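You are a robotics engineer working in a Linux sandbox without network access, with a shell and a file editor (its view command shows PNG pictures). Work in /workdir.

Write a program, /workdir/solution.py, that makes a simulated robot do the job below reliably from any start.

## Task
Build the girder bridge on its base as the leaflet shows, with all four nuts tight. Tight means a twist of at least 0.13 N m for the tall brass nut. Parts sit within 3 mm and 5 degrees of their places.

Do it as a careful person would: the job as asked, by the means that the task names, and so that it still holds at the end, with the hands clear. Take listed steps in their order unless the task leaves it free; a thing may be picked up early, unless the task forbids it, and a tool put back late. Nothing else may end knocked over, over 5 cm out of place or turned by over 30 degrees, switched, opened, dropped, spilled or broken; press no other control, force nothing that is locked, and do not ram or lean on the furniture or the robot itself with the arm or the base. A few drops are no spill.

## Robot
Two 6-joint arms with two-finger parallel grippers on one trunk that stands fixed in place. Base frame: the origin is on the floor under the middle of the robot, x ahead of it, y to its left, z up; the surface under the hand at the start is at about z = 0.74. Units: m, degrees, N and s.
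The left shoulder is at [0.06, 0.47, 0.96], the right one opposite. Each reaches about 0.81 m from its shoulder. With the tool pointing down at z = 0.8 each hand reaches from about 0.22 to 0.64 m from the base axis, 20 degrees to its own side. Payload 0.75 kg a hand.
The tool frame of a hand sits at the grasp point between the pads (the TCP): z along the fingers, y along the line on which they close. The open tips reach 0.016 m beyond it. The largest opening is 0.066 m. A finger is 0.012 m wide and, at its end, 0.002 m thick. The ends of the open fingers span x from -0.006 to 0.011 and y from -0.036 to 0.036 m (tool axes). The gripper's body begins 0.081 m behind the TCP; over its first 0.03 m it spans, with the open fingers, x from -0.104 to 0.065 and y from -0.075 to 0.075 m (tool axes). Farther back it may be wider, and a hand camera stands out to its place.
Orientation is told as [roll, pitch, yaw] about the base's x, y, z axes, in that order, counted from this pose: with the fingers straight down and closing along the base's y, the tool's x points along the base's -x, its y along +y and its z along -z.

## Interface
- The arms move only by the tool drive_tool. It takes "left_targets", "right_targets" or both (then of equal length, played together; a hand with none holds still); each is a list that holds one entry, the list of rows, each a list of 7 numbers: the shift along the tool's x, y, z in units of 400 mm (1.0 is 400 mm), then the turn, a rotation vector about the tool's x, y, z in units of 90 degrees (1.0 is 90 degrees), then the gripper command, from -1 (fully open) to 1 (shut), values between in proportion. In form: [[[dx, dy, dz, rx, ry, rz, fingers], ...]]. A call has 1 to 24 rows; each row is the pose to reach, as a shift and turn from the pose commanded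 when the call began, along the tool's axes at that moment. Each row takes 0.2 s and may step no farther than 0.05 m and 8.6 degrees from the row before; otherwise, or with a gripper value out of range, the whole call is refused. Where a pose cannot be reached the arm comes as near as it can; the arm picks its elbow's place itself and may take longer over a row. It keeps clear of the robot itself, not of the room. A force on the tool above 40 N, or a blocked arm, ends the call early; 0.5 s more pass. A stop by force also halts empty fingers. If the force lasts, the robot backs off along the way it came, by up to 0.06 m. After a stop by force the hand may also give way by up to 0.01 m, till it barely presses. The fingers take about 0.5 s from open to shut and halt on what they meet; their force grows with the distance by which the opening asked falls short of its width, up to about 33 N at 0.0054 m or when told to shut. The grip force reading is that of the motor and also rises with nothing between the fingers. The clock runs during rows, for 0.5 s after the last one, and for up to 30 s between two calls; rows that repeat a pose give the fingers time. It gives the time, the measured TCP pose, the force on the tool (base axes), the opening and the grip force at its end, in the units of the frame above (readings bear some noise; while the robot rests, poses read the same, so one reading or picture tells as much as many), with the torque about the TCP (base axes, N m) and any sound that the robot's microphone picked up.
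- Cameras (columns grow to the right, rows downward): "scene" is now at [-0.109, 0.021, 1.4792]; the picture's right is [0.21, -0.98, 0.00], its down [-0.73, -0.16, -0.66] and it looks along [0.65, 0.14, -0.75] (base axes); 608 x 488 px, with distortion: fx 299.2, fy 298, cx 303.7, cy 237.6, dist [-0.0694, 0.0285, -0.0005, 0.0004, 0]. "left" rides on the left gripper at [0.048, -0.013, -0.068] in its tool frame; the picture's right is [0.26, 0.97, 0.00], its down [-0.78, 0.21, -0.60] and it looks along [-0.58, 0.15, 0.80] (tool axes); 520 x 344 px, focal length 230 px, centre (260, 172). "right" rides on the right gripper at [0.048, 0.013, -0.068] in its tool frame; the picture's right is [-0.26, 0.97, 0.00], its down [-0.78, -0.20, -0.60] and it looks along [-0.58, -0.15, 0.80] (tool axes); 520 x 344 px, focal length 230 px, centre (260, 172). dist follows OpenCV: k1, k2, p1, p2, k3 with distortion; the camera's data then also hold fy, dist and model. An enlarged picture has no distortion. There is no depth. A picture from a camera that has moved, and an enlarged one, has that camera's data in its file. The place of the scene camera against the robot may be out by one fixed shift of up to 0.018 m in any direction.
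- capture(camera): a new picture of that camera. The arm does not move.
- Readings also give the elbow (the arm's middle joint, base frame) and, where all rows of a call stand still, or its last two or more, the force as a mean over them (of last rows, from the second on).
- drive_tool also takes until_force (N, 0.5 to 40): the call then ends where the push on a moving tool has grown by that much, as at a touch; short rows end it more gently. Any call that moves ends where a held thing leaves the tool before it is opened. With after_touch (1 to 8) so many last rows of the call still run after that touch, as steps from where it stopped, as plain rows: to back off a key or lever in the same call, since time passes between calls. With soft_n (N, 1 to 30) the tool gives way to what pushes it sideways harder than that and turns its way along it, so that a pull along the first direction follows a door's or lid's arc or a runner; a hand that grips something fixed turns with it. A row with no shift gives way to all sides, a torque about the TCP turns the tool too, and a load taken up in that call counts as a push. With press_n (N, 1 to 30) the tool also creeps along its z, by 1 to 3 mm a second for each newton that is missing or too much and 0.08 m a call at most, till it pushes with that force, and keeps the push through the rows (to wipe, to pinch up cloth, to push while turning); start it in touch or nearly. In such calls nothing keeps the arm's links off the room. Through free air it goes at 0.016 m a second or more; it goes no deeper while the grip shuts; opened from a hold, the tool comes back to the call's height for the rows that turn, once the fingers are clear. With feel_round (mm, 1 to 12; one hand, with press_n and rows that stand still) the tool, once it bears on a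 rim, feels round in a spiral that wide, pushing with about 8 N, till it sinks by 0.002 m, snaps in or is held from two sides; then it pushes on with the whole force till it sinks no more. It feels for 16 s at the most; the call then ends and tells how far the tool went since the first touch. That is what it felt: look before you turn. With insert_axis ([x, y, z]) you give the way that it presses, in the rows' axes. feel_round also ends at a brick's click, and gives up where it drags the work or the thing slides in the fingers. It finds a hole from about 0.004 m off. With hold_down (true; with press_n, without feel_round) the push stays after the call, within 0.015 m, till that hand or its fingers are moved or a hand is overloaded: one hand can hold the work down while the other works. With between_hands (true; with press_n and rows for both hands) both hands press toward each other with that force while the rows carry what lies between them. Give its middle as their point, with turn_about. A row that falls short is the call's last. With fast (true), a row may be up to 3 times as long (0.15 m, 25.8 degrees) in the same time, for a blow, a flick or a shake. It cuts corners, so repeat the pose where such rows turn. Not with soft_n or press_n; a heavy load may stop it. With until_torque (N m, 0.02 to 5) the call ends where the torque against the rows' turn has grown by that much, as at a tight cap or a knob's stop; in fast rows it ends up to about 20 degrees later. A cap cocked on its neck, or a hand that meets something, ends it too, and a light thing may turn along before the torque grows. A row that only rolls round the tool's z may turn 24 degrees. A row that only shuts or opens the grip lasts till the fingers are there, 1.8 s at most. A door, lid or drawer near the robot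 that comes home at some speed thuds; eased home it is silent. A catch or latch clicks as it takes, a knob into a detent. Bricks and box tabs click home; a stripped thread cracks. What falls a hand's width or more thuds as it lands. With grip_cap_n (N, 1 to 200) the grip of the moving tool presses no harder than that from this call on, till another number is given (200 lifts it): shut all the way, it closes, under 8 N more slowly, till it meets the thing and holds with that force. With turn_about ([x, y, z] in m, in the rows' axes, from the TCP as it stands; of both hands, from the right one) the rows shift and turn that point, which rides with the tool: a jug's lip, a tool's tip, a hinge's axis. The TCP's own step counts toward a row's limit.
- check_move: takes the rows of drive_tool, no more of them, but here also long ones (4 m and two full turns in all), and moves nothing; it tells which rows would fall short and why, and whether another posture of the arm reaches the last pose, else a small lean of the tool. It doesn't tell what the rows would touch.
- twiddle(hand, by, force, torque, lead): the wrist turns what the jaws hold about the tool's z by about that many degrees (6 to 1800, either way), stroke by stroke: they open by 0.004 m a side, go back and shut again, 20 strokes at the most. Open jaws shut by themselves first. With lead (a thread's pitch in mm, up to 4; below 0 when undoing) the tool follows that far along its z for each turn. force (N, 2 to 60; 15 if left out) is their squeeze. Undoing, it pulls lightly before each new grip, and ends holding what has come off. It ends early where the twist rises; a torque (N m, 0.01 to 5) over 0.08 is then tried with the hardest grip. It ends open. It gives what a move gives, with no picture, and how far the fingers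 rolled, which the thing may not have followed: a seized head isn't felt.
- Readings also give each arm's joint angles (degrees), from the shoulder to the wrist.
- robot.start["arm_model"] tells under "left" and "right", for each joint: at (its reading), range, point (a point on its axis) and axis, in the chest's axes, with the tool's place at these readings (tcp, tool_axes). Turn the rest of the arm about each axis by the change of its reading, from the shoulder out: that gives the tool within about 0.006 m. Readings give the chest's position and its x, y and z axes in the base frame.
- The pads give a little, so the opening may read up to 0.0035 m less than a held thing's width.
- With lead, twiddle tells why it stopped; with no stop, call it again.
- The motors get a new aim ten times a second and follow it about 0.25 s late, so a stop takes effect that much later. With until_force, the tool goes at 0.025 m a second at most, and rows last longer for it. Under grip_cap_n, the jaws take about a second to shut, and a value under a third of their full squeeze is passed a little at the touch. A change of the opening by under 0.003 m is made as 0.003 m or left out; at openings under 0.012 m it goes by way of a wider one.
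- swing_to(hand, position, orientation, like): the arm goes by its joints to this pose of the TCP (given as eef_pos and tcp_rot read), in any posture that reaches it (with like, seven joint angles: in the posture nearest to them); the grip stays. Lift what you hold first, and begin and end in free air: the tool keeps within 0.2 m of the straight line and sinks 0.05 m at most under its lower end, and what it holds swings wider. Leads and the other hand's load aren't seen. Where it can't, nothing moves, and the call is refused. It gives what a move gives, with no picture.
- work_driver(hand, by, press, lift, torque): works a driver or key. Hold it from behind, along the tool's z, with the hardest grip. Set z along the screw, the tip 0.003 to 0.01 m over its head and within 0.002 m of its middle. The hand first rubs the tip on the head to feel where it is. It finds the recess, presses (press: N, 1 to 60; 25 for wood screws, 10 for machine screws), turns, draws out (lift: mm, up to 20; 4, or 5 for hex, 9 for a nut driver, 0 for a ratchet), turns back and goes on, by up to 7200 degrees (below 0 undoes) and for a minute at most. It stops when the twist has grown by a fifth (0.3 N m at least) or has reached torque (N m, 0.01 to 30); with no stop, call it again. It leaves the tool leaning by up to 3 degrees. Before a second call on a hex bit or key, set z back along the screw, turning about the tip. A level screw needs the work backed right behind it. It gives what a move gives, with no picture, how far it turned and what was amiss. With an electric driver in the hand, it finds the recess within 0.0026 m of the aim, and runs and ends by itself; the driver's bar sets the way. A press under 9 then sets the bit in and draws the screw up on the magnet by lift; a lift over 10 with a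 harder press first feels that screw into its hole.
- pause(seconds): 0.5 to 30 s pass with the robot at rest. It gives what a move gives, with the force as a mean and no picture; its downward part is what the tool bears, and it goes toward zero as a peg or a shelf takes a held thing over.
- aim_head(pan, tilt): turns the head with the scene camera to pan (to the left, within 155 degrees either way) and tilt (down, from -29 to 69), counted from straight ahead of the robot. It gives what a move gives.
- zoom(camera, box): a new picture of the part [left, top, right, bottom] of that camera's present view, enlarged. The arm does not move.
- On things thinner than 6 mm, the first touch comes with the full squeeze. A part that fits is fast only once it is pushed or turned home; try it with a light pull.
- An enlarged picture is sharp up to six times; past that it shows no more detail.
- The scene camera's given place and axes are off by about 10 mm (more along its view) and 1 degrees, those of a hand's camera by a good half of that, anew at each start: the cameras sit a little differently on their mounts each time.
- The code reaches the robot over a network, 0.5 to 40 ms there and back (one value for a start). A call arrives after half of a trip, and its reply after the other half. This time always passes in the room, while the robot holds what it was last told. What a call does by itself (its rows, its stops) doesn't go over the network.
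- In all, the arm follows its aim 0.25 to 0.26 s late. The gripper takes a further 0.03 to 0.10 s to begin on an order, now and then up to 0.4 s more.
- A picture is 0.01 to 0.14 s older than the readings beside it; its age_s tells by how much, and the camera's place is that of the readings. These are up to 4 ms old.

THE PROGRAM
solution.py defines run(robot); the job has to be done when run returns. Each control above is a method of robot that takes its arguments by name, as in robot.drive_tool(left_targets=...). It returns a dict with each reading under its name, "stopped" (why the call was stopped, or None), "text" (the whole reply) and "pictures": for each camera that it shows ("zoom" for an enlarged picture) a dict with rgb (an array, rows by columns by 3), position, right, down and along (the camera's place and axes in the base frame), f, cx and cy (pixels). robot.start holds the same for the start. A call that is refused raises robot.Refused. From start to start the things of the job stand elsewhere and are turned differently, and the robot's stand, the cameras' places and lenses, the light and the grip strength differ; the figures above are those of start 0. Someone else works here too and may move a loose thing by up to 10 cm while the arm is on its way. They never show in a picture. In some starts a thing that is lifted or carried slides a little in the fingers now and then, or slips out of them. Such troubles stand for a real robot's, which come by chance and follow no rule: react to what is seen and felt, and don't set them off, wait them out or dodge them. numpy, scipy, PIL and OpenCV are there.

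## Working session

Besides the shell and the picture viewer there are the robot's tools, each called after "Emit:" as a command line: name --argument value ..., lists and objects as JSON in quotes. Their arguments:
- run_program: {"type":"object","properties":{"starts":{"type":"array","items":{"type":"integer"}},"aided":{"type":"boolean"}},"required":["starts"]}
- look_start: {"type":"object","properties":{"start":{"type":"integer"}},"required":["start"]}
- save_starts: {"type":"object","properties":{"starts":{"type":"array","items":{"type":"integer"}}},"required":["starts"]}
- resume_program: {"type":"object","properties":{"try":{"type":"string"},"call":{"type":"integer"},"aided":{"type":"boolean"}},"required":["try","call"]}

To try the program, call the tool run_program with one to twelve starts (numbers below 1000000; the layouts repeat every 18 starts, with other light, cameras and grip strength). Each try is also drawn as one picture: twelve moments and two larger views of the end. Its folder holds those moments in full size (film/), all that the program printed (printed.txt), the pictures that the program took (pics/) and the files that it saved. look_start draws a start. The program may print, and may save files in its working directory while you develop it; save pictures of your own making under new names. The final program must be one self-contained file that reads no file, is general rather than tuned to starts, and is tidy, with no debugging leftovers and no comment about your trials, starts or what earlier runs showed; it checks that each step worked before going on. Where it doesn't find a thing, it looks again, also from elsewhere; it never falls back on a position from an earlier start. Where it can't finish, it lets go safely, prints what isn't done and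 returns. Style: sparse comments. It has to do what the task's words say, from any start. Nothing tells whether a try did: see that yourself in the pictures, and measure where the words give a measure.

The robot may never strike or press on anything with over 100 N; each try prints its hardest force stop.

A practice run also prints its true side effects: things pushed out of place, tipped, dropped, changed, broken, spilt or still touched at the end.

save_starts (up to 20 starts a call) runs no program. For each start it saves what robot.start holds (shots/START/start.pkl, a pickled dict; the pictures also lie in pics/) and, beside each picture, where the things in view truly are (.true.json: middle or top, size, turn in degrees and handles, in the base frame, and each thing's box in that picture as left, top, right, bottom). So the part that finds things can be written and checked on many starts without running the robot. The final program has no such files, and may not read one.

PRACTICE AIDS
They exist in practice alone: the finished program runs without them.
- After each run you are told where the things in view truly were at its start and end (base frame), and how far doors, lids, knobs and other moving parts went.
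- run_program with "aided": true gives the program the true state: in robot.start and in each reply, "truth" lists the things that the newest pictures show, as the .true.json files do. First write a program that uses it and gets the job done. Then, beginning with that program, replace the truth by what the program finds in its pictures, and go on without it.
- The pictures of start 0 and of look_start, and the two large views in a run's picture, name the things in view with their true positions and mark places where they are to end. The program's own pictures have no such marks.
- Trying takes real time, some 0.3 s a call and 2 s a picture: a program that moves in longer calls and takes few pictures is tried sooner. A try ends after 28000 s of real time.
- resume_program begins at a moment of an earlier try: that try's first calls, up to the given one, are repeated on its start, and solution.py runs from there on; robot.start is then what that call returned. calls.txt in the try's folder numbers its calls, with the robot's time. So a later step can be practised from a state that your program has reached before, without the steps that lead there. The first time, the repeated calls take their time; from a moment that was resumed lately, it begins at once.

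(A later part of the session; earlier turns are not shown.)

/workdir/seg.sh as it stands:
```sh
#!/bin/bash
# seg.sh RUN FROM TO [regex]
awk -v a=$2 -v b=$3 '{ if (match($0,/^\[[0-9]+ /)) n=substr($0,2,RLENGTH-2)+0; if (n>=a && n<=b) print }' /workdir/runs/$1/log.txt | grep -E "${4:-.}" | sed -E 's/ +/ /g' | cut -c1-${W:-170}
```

```bash
cd /workdir; cat src/e_arm.py
```

```text
# ---------------------------------------------------------------- one arm: calibration, moves, looks

OPEN = 0.066
# joint offsets, the arm's stand and the camera's mount
ERROR_SIGMA = np.r_[np.array([0.7, 0.7, 1.2, 3, 2, 2]) * DEG, sigma((20, 20, 10), (0.8, 0.8, 1.5)), sigma((5, 5, 8), 1)]
SHOULDER, WRIST = np.eye(6)[[1, 5]]
# what the soft joints need on top of a posture: on the way, at the end of a stroke down, and further for going up again
SAG, LAG, REVERSE = np.array([(0, -1.1, -0.7, 0, 0, 0), (0.18, -0.5, -0.15, 0, -0.15, -0.16), (0, -1.2, -0.8, 0, 0.4, 0)]) * DEG


def trunk_gap(q):
    """How far the hand keeps from the ledge at the front of the robot's trunk."""
    x, _, z, radius = np.moveaxis(place(HAND_CORNERS, forward(q, 1)), -1, 0)
    return (np.hypot(np.maximum(x - 0.15, 0), np.maximum(z - 0.92, 0)) - radius).min(-1)


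def strain(q, least_elbow=30):
    """How awkward a posture is; infinite where the arm cannot hold it well."""
    q = np.nan_to_num(q / DEG, nan=999)
    possible = np.array(np.all((q > (-120, -70, least_elbow, -160, 12, -163)) & (q < (120, 68, 165, 160, 120, 163)), -1))
    possible[possible] = trunk_gap(q[possible] * DEG) > 0.018
    cost = np.square(np.maximum(42 - q[..., 2], 0) / 9) + np.square(np.maximum(32 - q[..., 4], 0) / 14)
    cost += np.square(q[..., 3] / 110) + np.square(q[..., 5] / 200)
    return np.where(possible, cost, np.inf)


def enlarge(robot, camera, P, closest):
    """The part of a camera's view that holds these points, which are given in its own axes."""
    whole = robot.start['pictures'][camera]
    size = np.array(whole['rgb'].shape[1::-1], float)
    uv = (whole['f'] * P[:, :2] / np.maximum(P[:, 2:], 0.01) + (whole['cx'], whole['cy'])).clip(0, size)
    half = size / 2 * np.clip((np.ptp(uv, axis=0) / size).max() * 1.15, 1 / closest, 0.9)
    middle = ((uv.min(0) + uv.max(0)) / 2).clip(half, size - half)
    return robot.zoom(camera=camera, box=[*map(float, middle - half), *map(float, middle + half)])['pictures']['zoom']


class Scene:
    """The camera on the head; `cam` is its true pose."""

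    def __init__(self, robot):
        self.robot, self.cam, self.grey = robot, None, None

    def panorama(self):
        """The whole work area, pieced together from enlargements."""
        whole = self.robot.start['pictures']['scene']
        view, size = Picture(whole), np.array(whole['rgb'].shape[1::-1])
        uv = view.project(apply(inv(view.told), box((0.21, 0.86), (-0.66, 0.62), (TABLE + 0.02,))))
        low, high = np.maximum(uv.min(0), 0), np.minimum(uv.max(0), size)
        tile = size * whole['f'] / 1200
        corners = product(*[np.linspace(a, b - t, int(np.ceil((b - a) / (0.92 * t)))) for a, b, t in zip(low, high, tile)])
        pic = Picture(stitch([self.robot.zoom(camera='scene', box=[*map(float, c), *map(float, c + tile)])['pictures']['zoom'] for c in corners]))
        self.grey = pic.grey
        return pic

    def look(self, points):
        pic = Picture(enlarge(self.robot, 'scene', apply(inv(self.cam), points), 6), self.grey)
        pic.cam = self.cam
        return pic


class Arm:
    def __init__(self, robot, room, name):
        self.robot, self.room, self.name = robot, room, name
        self.side = 1 if name == 'left' else -1
        self.reply, self.opening, self.held, self.grip = robot.start, OPEN, None, None
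        self.told_mount = inv(self.told_tool()) @ Picture(robot.start['pictures'][name]).told
        self.q = self.aim = inverse(self.told_tool(), self.side)
        self.adrift, self.parked, self.calibrated = True, False, False
        self.bias, self.target, self.slack, self.span, self.idle_torques = LAG, np.eye(4), 0, 0, []
        self.set_error(np.zeros(18))

    def set_error(self, error):
        S = pose(p=shoulder(self.side))
        self.error, self.stand, self.mount = error, S @ nudge(error[6:12]) @ inv(S), self.told_mount @ nudge(error[12:])

    def move_stand(self, hand):
        """Corrects the calibration for the present place by a small pose of the tool."""
        change = self.tool() @ hand @ inv(self.tool())
        self.stand, self.target = change @ self.stand, change @ self.target

    def trim(self, hand=np.eye(4)):
        """The same, but counted from the calibration as it was made."""
        before = self.stand
        self.set_error(self.error)
        self.target = self.stand @ inv(before) @ self.target
        self.move_stand(hand)

    def told_tool(self):
        return pose(Rot.from_euler('xyz', self.reply[self.name + '_tcp_rot'], degrees=True).as_matrix() @ DOWN, self.reply[self.name + '_eef_pos'])

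    def tool(self, q=None):
        """Where the tool truly is at these readings."""
        return self.stand @ forward((self.q if q is None else q) + self.error[:6], self.side)

    def joints(self, T):
        return inverse(inv(self.stand) @ T, self.side) - self.error[:6]

    def width(self):
        return self.reply[self.name + '_grip_width']

    def balls(self, T):
        local = gripper(self.width() if self.held else self.opening)
        if self.held:
            skin = apply(self.grip, self.held.kind.shape.skin)
            local = np.vstack([local, np.c_[skin, np.zeros(len(skin))]])
        return place(local, T)

    def gap(self, T):
        balls = self.balls(T)
        return np.minimum(self.room.gap(balls, [self.held]), (balls[..., 2] - balls[..., 3]).min(-1) - TABLE)

    def note(self, reply):
        self.reply, self.parked = reply, False
        self.q = inverse(self.told_tool(), self.side)
        if self.held:
            self.held.at = self.tool() @ self.grip
            if self.opening == 0 and (self.width() < self.span - 3 * MM or 'left the tool' in (reply['stopped'] or '')):
                lost, self.held, self.aim, self.adrift = self.held, None, self.q, True
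                self.room.forget(lost)
                raise Trouble(f'the {lost.kind.name} has slipped out of the fingers')

    def drive(self, rows, opening=None):
        """Runs through rows of joint angles."""
        self.opening = self.opening if opening is None else float(np.clip(opening, 0, OPEN))
        if not np.all(np.isfinite(rows)):
            raise Trouble('a pose is out of reach')
        for _ in range(2):
            way = np.array([self.aim, *rows])
            rows = [q for a, b, n in zip(way, way[1:], self.steps(way, 0.047)) for q in np.linspace(a, b, int(0.95 * n) + 2)[1:]]
        for k in range(0, len(rows), 24):
            moves = offset(inv(forward(self.aim, self.side)) @ forward(np.array(rows[k:k + 24]), self.side))
            moves = np.c_[moves[:, :3] / 0.4, moves[:, 3:] / (90 * DEG), np.full(len(moves), 1 - 2 * self.opening / OPEN)]
            self.note(self.robot.drive_tool(**{self.name + '_targets': [moves.tolist()]}))
            if self.reply['stopped'] or 'out of reach' in self.reply['text']:
                self.aim, self.adrift = self.q, True
                raise Trouble(f'the {self.name} arm was stopped: {self.reply["stopped"] or "out of reach"}')
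            self.aim = rows[k:k + 24][-1]

    def steps(self, q, step):
        """How many rows it takes from each posture to the next."""
        T = forward(q, self.side)
        d = offset(inv(T[:-1]) @ T[1:])
        return np.max([np.linalg.norm(d[:, :3], axis=1) / step, np.linalg.norm(d[:, 3:], axis=1) / (7.5 * DEG), np.abs(np.diff(q, axis=0)).max(1) / (10 * DEG)], 0)

    def rows(self, waypoints, step=0.04):
        """Rows from waypoint to waypoint that ease in and out."""
        waypoints = np.array(waypoints)
        q = np.vstack([waypoints[:1]] + [np.linspace(a, b, 13)[1:] for a, b in zip(waypoints, waypoints[1:])])
        length = np.r_[0, np.cumsum(1e-6 + self.steps(q, step))]
        pace = np.ones(int(length[-1]) + 2)
        pace[[0, -1]] = 0.5
        marks = np.cumsum(pace) / pace.sum() * length[-1]
        return list(np.stack([np.interp(marks, length, column) for column in q.T], 1))

    def climb(self, q, count):
        """Postures 2 cm apart, straight up from q; near full reach, by the shoulder alone."""
        path = [q]
        for _ in range(count):
            higher = self.joints(up(0.02) @ self.tool(path[-1]))
            if not (np.isfinite(strain(higher, min(q[2] / DEG - 4, 30))) and np.abs(higher - path[-1]).max() < 20 * DEG):
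                higher = path[-1] - [0, 0.02 / np.linalg.norm((self.tool(path[-1])[:3, 3] - shoulder(self.side))[:2]), 0, 0, 0, 0]
            path.append(higher)
        return path

    def hazard(self, way):
        """How closely a way of postures passes by things: 0 with room to spare, over 80 where it touches."""
        T = self.tool(way)
        counts = np.linalg.norm(np.diff(T[:, :3, 3], axis=0), axis=1) / 0.014 + np.abs(np.diff(way, axis=0)).max(1, initial=0) / (12 * DEG)
        q = np.vstack([way[:1]] + [np.linspace(a, b, int(n) + 2)[1:] for a, b, n in zip(way, way[1:], counts)])
        balls = self.balls(self.tool(q))
        things = np.minimum(self.room.gap(balls, [self.held], 0.04, clutter=False), (balls[..., 2] - balls[..., 3]).min(-1) - TABLE)
        gaps = np.r_[things, self.room.clutter_gap(balls).min(-1), trunk_gap(q) - 0.005]
        return np.power(np.maximum(0.018 - gaps, 0) / 0.006, 4).sum() + np.square((0.04 - things[2:-2]) / 0.015).sum()

    def route(self, goal):
        """The shortest way that clears everything: postures up, across (drawing back from the leaflet if need be), and down."""
        rise, fall = np.array(self.climb(self.q, 16)), np.array(self.climb(goal, 16))
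        heights = [self.tool(path)[:, 2, 3] for path in (rise, fall)]
        levels = np.arange(min(heights[0][0], heights[1][0], TABLE + 0.33), TABLE + 0.34, 0.02)
        best = (np.inf, (rise, np.array([rise[-1], fall[-1]]), fall[::-1]))
        for level, back in sorted(product(levels, (0, 0.05, 0.11)), key=lambda option: option[0] + 0.8 * option[1]):
            i, j = (min(np.searchsorted(h, level - 0.005), 16) for h in heights)
            across = np.array([rise[i], fall[j]])
            if back:
                T = self.tool(across)
                T[:, 0, 3] = np.minimum(T[:, 0, 3], T[:, 0, 3].max() - back)
                across = np.array([rise[i], *self.joints(T), fall[j]])
                if not np.all(np.isfinite(strain(across[1:3], 12))) or np.abs(across[[0, 3]] - across[1:3]).max() > 50 * DEG:
                    continue
            hazard = self.hazard(across)
            cost = hazard + 40 * (level + back)
            if cost < best[0]:
                best = cost, (rise[:i + 1], across, fall[j::-1])
            if hazard < 0.2:
                break
        log(' route', best[0] - 40 * level, len(best[1][0]), len(best[1][1]), len(best[1][2])) if hazard >= 0.2 else 0  #DEV
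        return best[1]

    def travel(self, goal, opening=None):
        if not np.all(np.isfinite(goal)):
            raise Trouble('a pose is out of reach')
        self.opening = self.opening if opening is None else min(opening, OPEN)
        self.trim()
        rise, across, fall = (way + SAG for way in self.route(goal))
        rows = self.rows(rise, 0.03) + [rise[-1]] if len(rise) > 1 else []
        if self.adrift:
            self.drive(rows)
            self.sync(rise[-1])
            rows = []
        for leg in zip(across, across[1:]):
            rows += self.rows(leg) if np.abs(leg[1] - leg[0]).max() > 0.01 * DEG else [leg[1]]
        self.drive(rows + ([fall[0]] * 2 + self.rows(fall, 0.025) if len(fall) > 1 else []))

    def sync(self, q):
        """Commands a pose outright, so that it is known again what the rows count from."""
        T = forward(q, self.side)
        self.note(self.robot.swing_to(hand=self.name, position=T[:3, 3].tolist(), like=self.reply[self.name + '_joint angles'],
                                      orientation=Rot.from_matrix(T[:3, :3] @ DOWN).as_euler('xyz', degrees=True).tolist()))
        self.aim, self.adrift = q, False

    def park(self):
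        if not self.parked:
            q = inverse(pose(DOWN, (0.27, 0.47 * self.side, 1.04)), self.side)
            if self.room.base:
                self.travel(q)
            else:
                self.sync(q)
            self.parked = True

    def stroke(self, target):
        """Comes down to a pose, always in the same way, so that the joints' friction leaves the same error."""
        outward = (target[:3, 3] - shoulder(self.side)) * (1, 1, 0)
        across = np.cross((0, 0, self.side), outward / np.linalg.norm(outward))

        def at(height, aside=0.0, lift=0.0):
            T = pose(spin(2, aside * self.side * 3 * DEG) @ target[:3, :3], target[:3, 3] + aside * 8 * MM * across + (0, 0, height))
            return self.joints(T) - SHOULDER * lift * DEG

        top, aside = next(((h, a) for h, a in ((0.012, 1), (0.012, -1), (0.024, 1), (0.012, 0.5), (0.04, 1), (0.06, 1))
                           if np.all(np.isfinite(at(h, a))) and self.gap(self.tool(at(h, a, 0.7))) > 4 * MM), (0.012, 0.3))
        way = [at(top, aside, 2.5), at(top, aside / 2, 1.5), at(top, 0, 0.6)] + [at(h) for h in np.arange(top, 0.011, -0.008)]
        way = np.array(way + [at(h * MM) for h in (10, 8, 6, 4, 2, 0)]) + self.bias
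        if not np.all(np.isfinite(way)) or np.abs(way - self.aim).max() > 40 * DEG:
            raise Trouble('a pose is out of reach')
        self.drive(self.rows([self.aim, way[0]], 0.03)[1:] + list(way))
        self.target, self.slack = target, max(self.tool()[2, 3] - target[2, 3], 0)

    def learn(self, attempt):
        self.bias = self.bias + max(1 / (1.2 + attempt), 0.3) * (self.joints(self.target) - self.q)

    def shift(self, rise, step=2 * MM, slope=(0, 0, 1)):
        """Goes on from the last stroke, down or up."""
        way = pose(p=np.outer(np.linspace(0, rise, int(abs(rise) / step) + 2)[1:], slope)) @ self.target
        q = self.joints(way)
        q = q[np.isfinite(strain(q, 12))] if rise > 0 else q
        self.drive(list(q + self.bias + REVERSE * (rise > 0)))
        self.target = way[-1]

    def held_up(self):
        return self.tool()[2, 3] - self.target[2, 3] - self.slack

    def sink(self, height, give, step=2 * MM):
        """Goes on down to a height, unless the tool is held up by more than `give`; tells how far above it ends."""
        while True:
            left = self.tool()[2, 3] - height
            if left < MM or self.held_up() > give:
                return left
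            self.shift(-min(left, 0.024, give + 0.012 - self.held_up()), step)

    def slant(self, goal, slope, give):
        """Goes on down a slope to a pose in short steps, each of which makes up for the tool's lag to the side."""
        while True:
            way = (self.tool() - goal)[:3, 3]
            if way[2] < MM or self.held_up() > give:
                return
            step = min(way[2], 4 * MM)
            self.shift(-step, 2.1 * MM, slope + (way - way[2] * slope).clip(-3 * MM, 3 * MM) / step)

    def glide(self, goal, step=3 * MM):
        """Goes on from the last stroke in a straight line, allowing for the joints that turn back."""
        turn, shift = heading(goal @ inv(self.target)), goal[:3, 3] - self.target[:3, 3]
        t = np.linspace(0, 1, int(max(np.linalg.norm(shift) / step, abs(turn) / DEG)) + 2)
        q = self.joints(pose(spin(2, t * turn) @ self.target[:3, :3], self.target[:3, 3] + np.outer(t, shift)))
        self.drive(list(q[1:] + self.bias + REVERSE * (np.diff(q, axis=0) * REVERSE > 0)))
        self.target = goal

    def haul(self, goal):
        """Glides to a pose against a load, leading the tool by as much as it lags; ends with the strain taken off."""
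        start, origin = self.target, self.tool()
        turn, shift = heading(goal @ inv(origin)), goal[:3, 3] - origin[:3, 3]
        lead = np.zeros(3)
        for t in np.r_[np.linspace(0, 1, int(np.linalg.norm(shift) / 0.012) + 2)[1:], 1, 1, 1]:
            self.glide(pose(spin(2, t * turn) @ start[:3, :3], start[:3, 3] + t * shift + lead))
            behind = origin[:3, 3] + t * shift - self.tool()[:3, 3]
            log(' haul', behind * 1e3, lead * 1e3, offset(inv(self.target) @ self.tool())[3:] / DEG, self.reply[self.name + '_ft_force'], self.width() * 1e3)  #DEV
            lead = (lead + np.r_[0.4 * behind[:2], behind[2] - np.clip(behind[2], -MM, MM)]).clip(-0.028, 0.028)
            if t == 1 and np.linalg.norm(behind) < 4 * MM:
                break
        self.relax()

    def room_to_roll(self, q):
        return 160 * DEG + self.side * q[..., 5]

    def roll(self, angle):
        """Turns the tool about its own axis, clockwise as seen from above; gives the wrist's torque."""
        self.drive([self.aim - WRIST * self.side * angle])
        self.target = self.target @ flat(0, 0, 0, angle)
        return -self.tool()[:3, 2] @ self.reply[self.name + '_ft_torque']

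    def relax(self):
        """Takes the strain off the arm by commanding the pose that it is in."""
        self.target = self.tool()
        self.drive(list(np.linspace(self.aim, self.q + self.bias + 0.4 * REVERSE, 4)[1:]))

    def stir(self, radius, yaw=0.0):
        """Works the tool round in a small circle, so that what it presses on a pin's tip can slip over it."""
        t = np.arange(9) * np.pi / 4
        way = pose(spin(2, yaw * np.sin(1.5 * t)) @ self.target[:3, :3], self.target[:3, 3] + radius * np.c_[np.cos(t), np.sin(t), 0 * t])
        self.drive(list(self.joints(np.array([*way, self.target])) + self.bias))

    def set_fingers(self, opening):
        self.drive([self.aim] * 2, opening)
        return self.width()

    def look(self, points=None, closest=4.0):
        """A picture from the hand: the whole view, or the part of it that holds these points."""
        if points is None:
            data = self.robot.capture(camera=self.name)['pictures'][self.name]
        else:
            data = enlarge(self.robot, self.name, apply(inv(self.tool() @ self.mount), points), closest)
        pic = Picture(data, None if points is None else self.grey)
        pic.q = self.q = inverse(pic.told @ inv(self.told_mount), self.side)
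        pic.cam = self.tool() @ self.mount
        return pic

    def mask(self, pic):
        """Makes a picture fit for use after the hand has moved on."""
        pic.cam, pic.blinds = self.tool(pic.q) @ self.mount, [(hand_shape(self.width()), inv(self.mount), 4 * MM)]
        return pic

    def screens(self):
        return [(hand_shape(self.width()), [self.tool()], 0), (FOREARM_SHAPE, [self.stand @ elbow(self.q + self.error[:6], self.side)], 0)]

    def viewpoints(self, spots, distances, tilts):
        """Safe postures from which the camera sees these spots beside the fingers."""
        sight = self.mount[:3, :3] @ [0, -0.32, 0.95]
        level = Rot.align_vectors([(0, 0, 1)], [sight])[0].as_matrix()
        poses = []
        for spot in spots:
            ahead = np.arctan2(*(spot - shoulder(self.side))[1::-1])
            for distance, tilt, turn, roll in product(distances, tilts, (-45, 0, 45), range(-150, 151, 50)):
                R = spin(2, ahead + turn * DEG) @ spin(1, -tilt * DEG) @ DOWN @ spin(2, roll * DEG) @ level
                poses.append(pose(R, spot - R @ (self.mount[:3, 3] + distance * sight)))
        poses = np.array(poses)
        q = self.joints(poses)
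        good = (strain(q) < 2.5) & (poses[:, 2, 3] > TABLE + 0.16) & (poses[:, 2, 2] < -0.55) & (poses[:, 1, 3] * self.side > -0.2)
        good[good] = self.gap(poses[good]) > 0.029
        return q[good]

    def sight_base(self, pic):
        """The camera's true pose by the base in its picture, with its covariance, or None."""
        base = self.room.base.at
        x, y = np.meshgrid(np.linspace(-0.13, 0.13, 27), np.linspace(-0.055, 0.055, 12))
        P = apply(inv(pic.cam) @ base, np.c_[x.ravel(), y.ravel(), np.full(x.size, TOP * MM)])
        turns = np.array([(a, b, 0) for a in np.arange(-15, 16, 1.5) for b in np.arange(-15, 16, 1.5)]) * DEG
        uv = pic.project(P @ Rot.from_rotvec(turns).as_matrix())
        teal, wood = (sample(pic.likeness(NAMES.index(name)), uv) for name in ('teal', 'wood'))
        turn = turns[np.where(np.abs(x.ravel()) < 0.062, 2 * teal, wood).sum(1).argmax()]
        screens = self.room.screens([self.room.base])
        fits = [fit([(pic, ['camera'])], {0: (BASE.shape, [base])}, screens, {'camera': pic.cam @ nudge(np.r_[0, 0, 0, turn[:2], roll * DEG])},
                    {'camera': sigma(20, 6)}, (20, 15, 10, 8, 6, 4, 3, 2, 1)) for roll in (-5, 0, 5)]
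        poses, spread, seen, _ = max(fits, key=lambda f: f.share[0])
        return (poses['camera'], spread['camera']) if seen[0] > 0.6 else None

    def calibrate(self):
        """Fits joint offsets, stand and camera mount to views of the base from many sides; gives the pictures."""
        base = self.room.base.at
        spots = apply(base, np.array([(x, 0, 0.03) for x in (-0.06, 0, 0.06)]))
        for distances in ((0.22, 0.28), (0.28, 0.34), (0.34, 0.42), (0.42, 0.5)):
            offers = self.viewpoints(spots, distances, (10, 25, 40, 52, 62))
            if len(offers) >= 60:
                break
        if len(offers) < 10:
            raise Trouble(f'the {self.name} camera cannot get a view of the base')
        spread = offers * (3, 2, 1, 1, 1.3, 0.7)
        chosen = [strain(offers).argmin()]
        while len(chosen) < 10:
            chosen.append(np.linalg.norm(spread[:, None] - spread[chosen], axis=2).min(1).argmax())
        sights, pictures = [], []
        while chosen:
            k = chosen.pop(np.abs(offers[chosen] - self.aim).max(1).argmin())
            self.travel(offers[k])
            self.drive([self.aim])
            pictures.append(self.mask(self.look()))
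            sight = self.sight_base(pictures[-1])
            if sight:
                sights.append((self.q, sight[0], np.linalg.cholesky(np.linalg.inv(sight[1] + np.diag(sigma(0.3, 0.06) ** 2))).T))
        if len(sights) < 6:
            raise Trouble(f'the {self.name} camera saw the base too seldom')
        q, cameras, weights = map(np.array, zip(*sights))

        def misses(error):
            self.set_error(error)
            return np.r_[np.einsum('nij,nj->ni', weights, offset(inv(cameras) @ self.tool(q) @ self.mount)).ravel(), error / ERROR_SIGMA]

        solution = least_squares(misses, np.zeros(18), x_scale=ERROR_SIGMA, loss='soft_l1')
        if np.median(np.abs(misses(solution.x))) > 2:
            self.set_error(np.zeros(18))
            raise Trouble(f'the views of the {self.name} camera do not agree')
        self.calibrated, self.grey = True, np.median([pic.grey for pic in pictures], 0)
        return [self.mask(pic) for pic in pictures]
```

```bash
cd /workdir; ./seg.sh 047_start81 360 393 | head -40; ./seg.sh 047_start81 525 600 | grep -v "unmoved" | head -70; ls runs/047_start81/o | sed -n '90,100p'
```

```text
[360 479s o86] over False 0.90 -0.13 0.14 [ 0.5 -0.4 0.5 -0.8] [0.1, -0.4, -0.4, -0.4, 0.1, 0.4] 95.95
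[363 479s o87] base 4 0.84 [ 0. 0. 0. -0. -0. -0.] hand [ 0.6 0.1 0.2 0.1 -0.4 -0.2]
[363 479s o88] inspect 0 0.93 247.00 [-0. 0.1 -0. -0. -0. -0.1] hand [-0.6 -0.2 -0.3 -0. 0.1 0. ] 31.20
[363 479s o88] over True 0.90 0.42 0.43 [ 0.3 -0.6 0.3 -0.9] [0.1, -0.4, -0.4, -0.4, 0.1, 0.4] 95.86
[364 482s o88] sink 0.04 -0.31 [-1.5, -0.6, 3.5]
[367 482s o89] base 4 0.84 [-0. 0. 0. -0. 0. 0.] hand [ 0.7 0.1 -0.4 0.1 -0.3 -0.1]
[367 482s o90] inspect 0 0.94 222.50 [-0.1 -0. 0.1 -0.1 -0.1 -0. ] hand [-0.5 -0.2 -0. -0. 0. -0. ] 31.20
[367 482s o90] in 0.48 -10.80 54.20 0.48
[374 490s o90] sink 1.32 7.07 [-6.3, -3.6, 12.3]
[377 490s o91] base 4 0.85 [ 0. -0. 0. -0. 0. -0.1] hand [ 0.7 -0.5 -0.2 0.2 -0. 0. ]
[377 490s o92] inspect 0 0.90 189.50 [ 0.1 -0. -0.1 0.2 0.3 -0.2] hand [-0.1 0.1 0. -0. -0. -0. ] 31.20
[377 490s o92] in 0.53 -64.05 0.95 0.44
[382 494s o93] base 4 0.86 [-0. -0. 0. 0. 0. 0.] hand [-0.6 -0.3 0.4 0. 0.2 -0. ]
[382 494s o94] check 0.91 [ 0.2 -0.1 0.8 -0.8 0.3 -0.3]
[382 494s o94] CHECKPOINT cpu 27.64
[382 494s o94] MOVE deck r lean -15 pad [0. 0. 4.1] c 1.2=0.8+0.1 drop 0 [432.1 -81.7]->[541.1 -73. 793.1] SEAT
[386 505s o95] locate deck 0.84 [-0.4 4.9 0.7 0.2 -0. 0.1]
[386 505s o95] align 9.30 [10. 1.1 1.5 -0. 0.6 0.5] 82.76
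[388 508s o96] locate deck 0.82 [ 0.2 0.2 0.3 0.2 -0. -0. ]
[388 508s o96] align 0.95 [ 0.1 0.9 -0.1 -0.1 0.1 -0.2] 80.82
[389 510s o96] down False [ 0.7 1.5 -0.8 -0.3 0.2 -0.1] [-1.4 -0.8 0.6]
[390 511s o96] width 50.30 50.80 27.30
[393 513s o129] inspect 16 0.62 416.50 [-0.6 0.2 0.4 0.4 -0.4 -0.6] hand [ 0.6 -0.1 -0.1 -0. 0. -0. ] 50.30
[525 699s o533] anyhow nut 0.99 214.00 [218 217 216 216 215 214 214 212] [642.6 -39.8 745.5] [0.01, -0.0, 1.0]
[534 704s o533] survey [541.3 -73. ] -88.78 missing [0, 0, 0, 0, 0, 0]
[534 704s o533] CHECKPOINT cpu 66.86
[534 704s o533] MOVE deck r lean 15 pad [0. 0. 4.1] c 1.8=0.3+1.1 drop 0 [ 431.6 -220.3]->[541.3 -73. 793.1] SEAT
[538 713s o534] locate deck 0.88 [ 0.3 -0.4 -0.5 -0.2 -0.1 0. ]
[538 713s o534] align 1.31 [-0.9 0.5 -2. -0.2 0.1 0.3] 104.41
[541 716s o535] locate deck 0.89 [ 0.2 0.1 -0.2 -0.1 -0.1 -0. ]
[541 716s o535] align 1.20 [-0.8 -1.1 1. 0.1 -0.1 -0. ] 104.36
[543 719s o535] down False [ 0.3 -0.2 -0.3 -0. -0. -0.1] [-0.2 0.2 0.3]
[544 720s o535] width 50.30 50.80 28.40
[547 722s o536] inspect 0 0.94 907.00 [ 1.4 0.2 -0.8 0.4 0.3 0.1] hand [-0.4 -0.6 0.5 -0.1 0. -0. ] 50.30
[552 728s o537] base 4 0.89 [-0.1 -0.1 0. -0. 0. 0. ] hand [-0.3 0.2 0.8 0. 0.1 0. ]
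[552 728s o538] inspect 0 0.97 873.50 [-0. -0. 0. -0.2 -0. -0.1] hand [-0.2 -0.2 0. -0. 0. -0. ] 50.30
[553 733s o538] over False 3.75 -4.65 0.63 [ 3.5 0.1 3.5 -1.3] [0.2, -0.5, -0.2, 0.0, -0.2, -0.2] 43.67
[554 738s o538] over False 0.38 -0.40 0.25 [-0.1 -0.4 -0.1 -0.3] [0.3, -0.6, -0.8, 0.2, 0.2, -0.4] 42.82
[557 738s o539] base 4 0.84 [-0. -0. 0. -0. 0. 0.] hand [-0. 0.1 0.9 0. -0.1 0. ]
[557 738s o540] inspect 0 0.95 783.50 [ 0. 0.1 -0.1 0.1 0.2 0. ] hand [-0.3 0.2 -0.2 0. 0.1 0.1] 50.30
[557 738s o540] over True 0.42 -0.72 0.17 [ 0.1 0.2 0.1 -0.4] [0.3, -0.6, -0.8, 0.2, 0.2, -0.4] 43.23
[558 740s o540] sink 0.89 -0.40 [-1.2, -1.1, 1.6]
[561 740s o541] base 4 0.81 [ 0.1 -0. 0. -0. -0. -0.1] hand [-0.3 -0.1 1.1 -0.1 -0.1 -0. ]
[561 740s o542] inspect 0 0.95 747.50 [-0. 0. -0. 0.1 0. 0. ] hand [-0.1 0. -0.1 -0. 0.1 0. ] 50.30
[561 740s o542] in 0.33 -8.76 0.24 0.12
[566 744s o543] base 4 0.83 [ 0.1 0. 0. -0. -0. -0. ] hand [-0.2 -0.1 1. -0.1 -0.1 -0. ]
[566 744s o544] check 0.95 [-0.3 -0.2 0.3 0.2 -0. -0.1]
[566 744s o544] CHECKPOINT cpu 69.04
[566 744s o544] slide [-120. 40.] MOVE deck r lean -15 pad [0. 0. 4.1] c 0.7=0.3+0.0 drop 0 [541.3 -73. ]->[421.2 -33. 793.1] truss
[566 744s o544] MOVE truss r lean 0 pad [ 0. 0. 43.] c 0.5=0.0+0.0 drop 0 [ 364.5 -143.4]->[ 445. -240. 740.] 
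[570 758s o545] locate truss 0.93 [-0.4 -0. 0.6 -0.1 -0. -0.1]
[570 758s o545] align 1.42 [-0.1 -1.4 0.3 0.1 -0.1 0.4] 95.91
[572 761s o546] locate truss 0.93 [ 0.1 0.4 -0. -0.1 -0. 0. ]
[572 761s o546] align 0.18 [ 0.1 0.1 -0.4 0.1 0.2 -0.2] 95.89
[574 764s o546] down False [ 0.5 0.4 0.4 0.1 0.1 -0.2] [-0.5 -0.5 -0.4]
[575 765s o546] width 11.50 12.00 28.20
[578 767s o547] inspect 0 0.88 535.00 [ 0.3 0.2 -0.6 0.5 -0.5 -0.3] hand [-0. -0.3 0.5 -0.1 0. -0.1] 11.50
[583 777s o548] inspect 0 0.88 362.50 [ 0.1 0. -0.1 -0.1 0.2 -0.1] hand [-0.3 -0.5 -0. -0.2 0. -0.1] 11.50
[586 780s o548] set down 0.49 [ 1. -0.4 0.9 0.4 0.1 -0.1]
[589 783s o549] locate truss 0.96 [-0.1 -0.3 0.6 -0.1 0.1 -0.1]
[589 783s o549] CHECKPOINT cpu 72.88
[589 783s o549] slide [-120. 40.] MOVE deck r lean -15 pad [0. 0. 4.1] c 0.7=0.3+0.0 drop 0 [541.3 -73. ]->[421.2 -33. 793.1] tie
[589 783s o549] MOVE tie l lean 0 pad [12. 0. 3.] c 1.8=1.0+0.0 drop 0 [349. 82.2]->[415. 160. 740.] 
[593 795s o550] locate tie 0.99 [-0.4 0.1 0.6 0.2 -0.1 -0. ]
[593 795s o550] align 2.91 [ 1.3 2.6 2.4 -0.3 0.4 0. ] 87.38
[595 798s o551] locate tie 0.99 [ 0.1 0.1 0.2 0.2 -0.1 -0. ]
[595 798s o551] align 0.89 [0.9 0.2 0.1 0.1 0.1 0.1] 87.35
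[596 800s o551] down False [ 0.6 -0.4 -1. 0.1 0.1 0.2] [-0.7 -0.2 1. ]
[597 801s o551] width 18.00 19.05 27.20
[600 803s o552] inspect 0 0.92 311.00 [ 0.2 -0.1 0.1 -1.2 -0.1 0.2] hand [-0.3 -0.2 0.4 0. 0. 0.1] 18.00
139.pkl
14.jpg
14.pkl
140.jpg
140.pkl
141.jpg
141.pkl
142.jpg
142.pkl
143.jpg
143.pkl
```

```bash
cd /workdir; python - <<'E'
import cv2, numpy as np
ims=[cv2.imread(f'runs/047_start81/o/{n}.jpg') for n in (96,97,131,478)]
print([i.shape for i in ims])
W=1200
ims=[cv2.resize(i,(W if i.shape[1]>700 else W//2,int(i.shape[0]*(W if i.shape[1]>700 else W//2)/i.shape[1]))) for i in ims]
ims=[np.pad(i,((0,0),(0,W-i.shape[1]),(0,0))) for i in ims]
cv2.imwrite('v/d81.png',np.vstack(ims))
E
```

```text
[(344, 520, 3), (486, 1128, 3), (486, 1128, 3), (344, 520, 3)]
```

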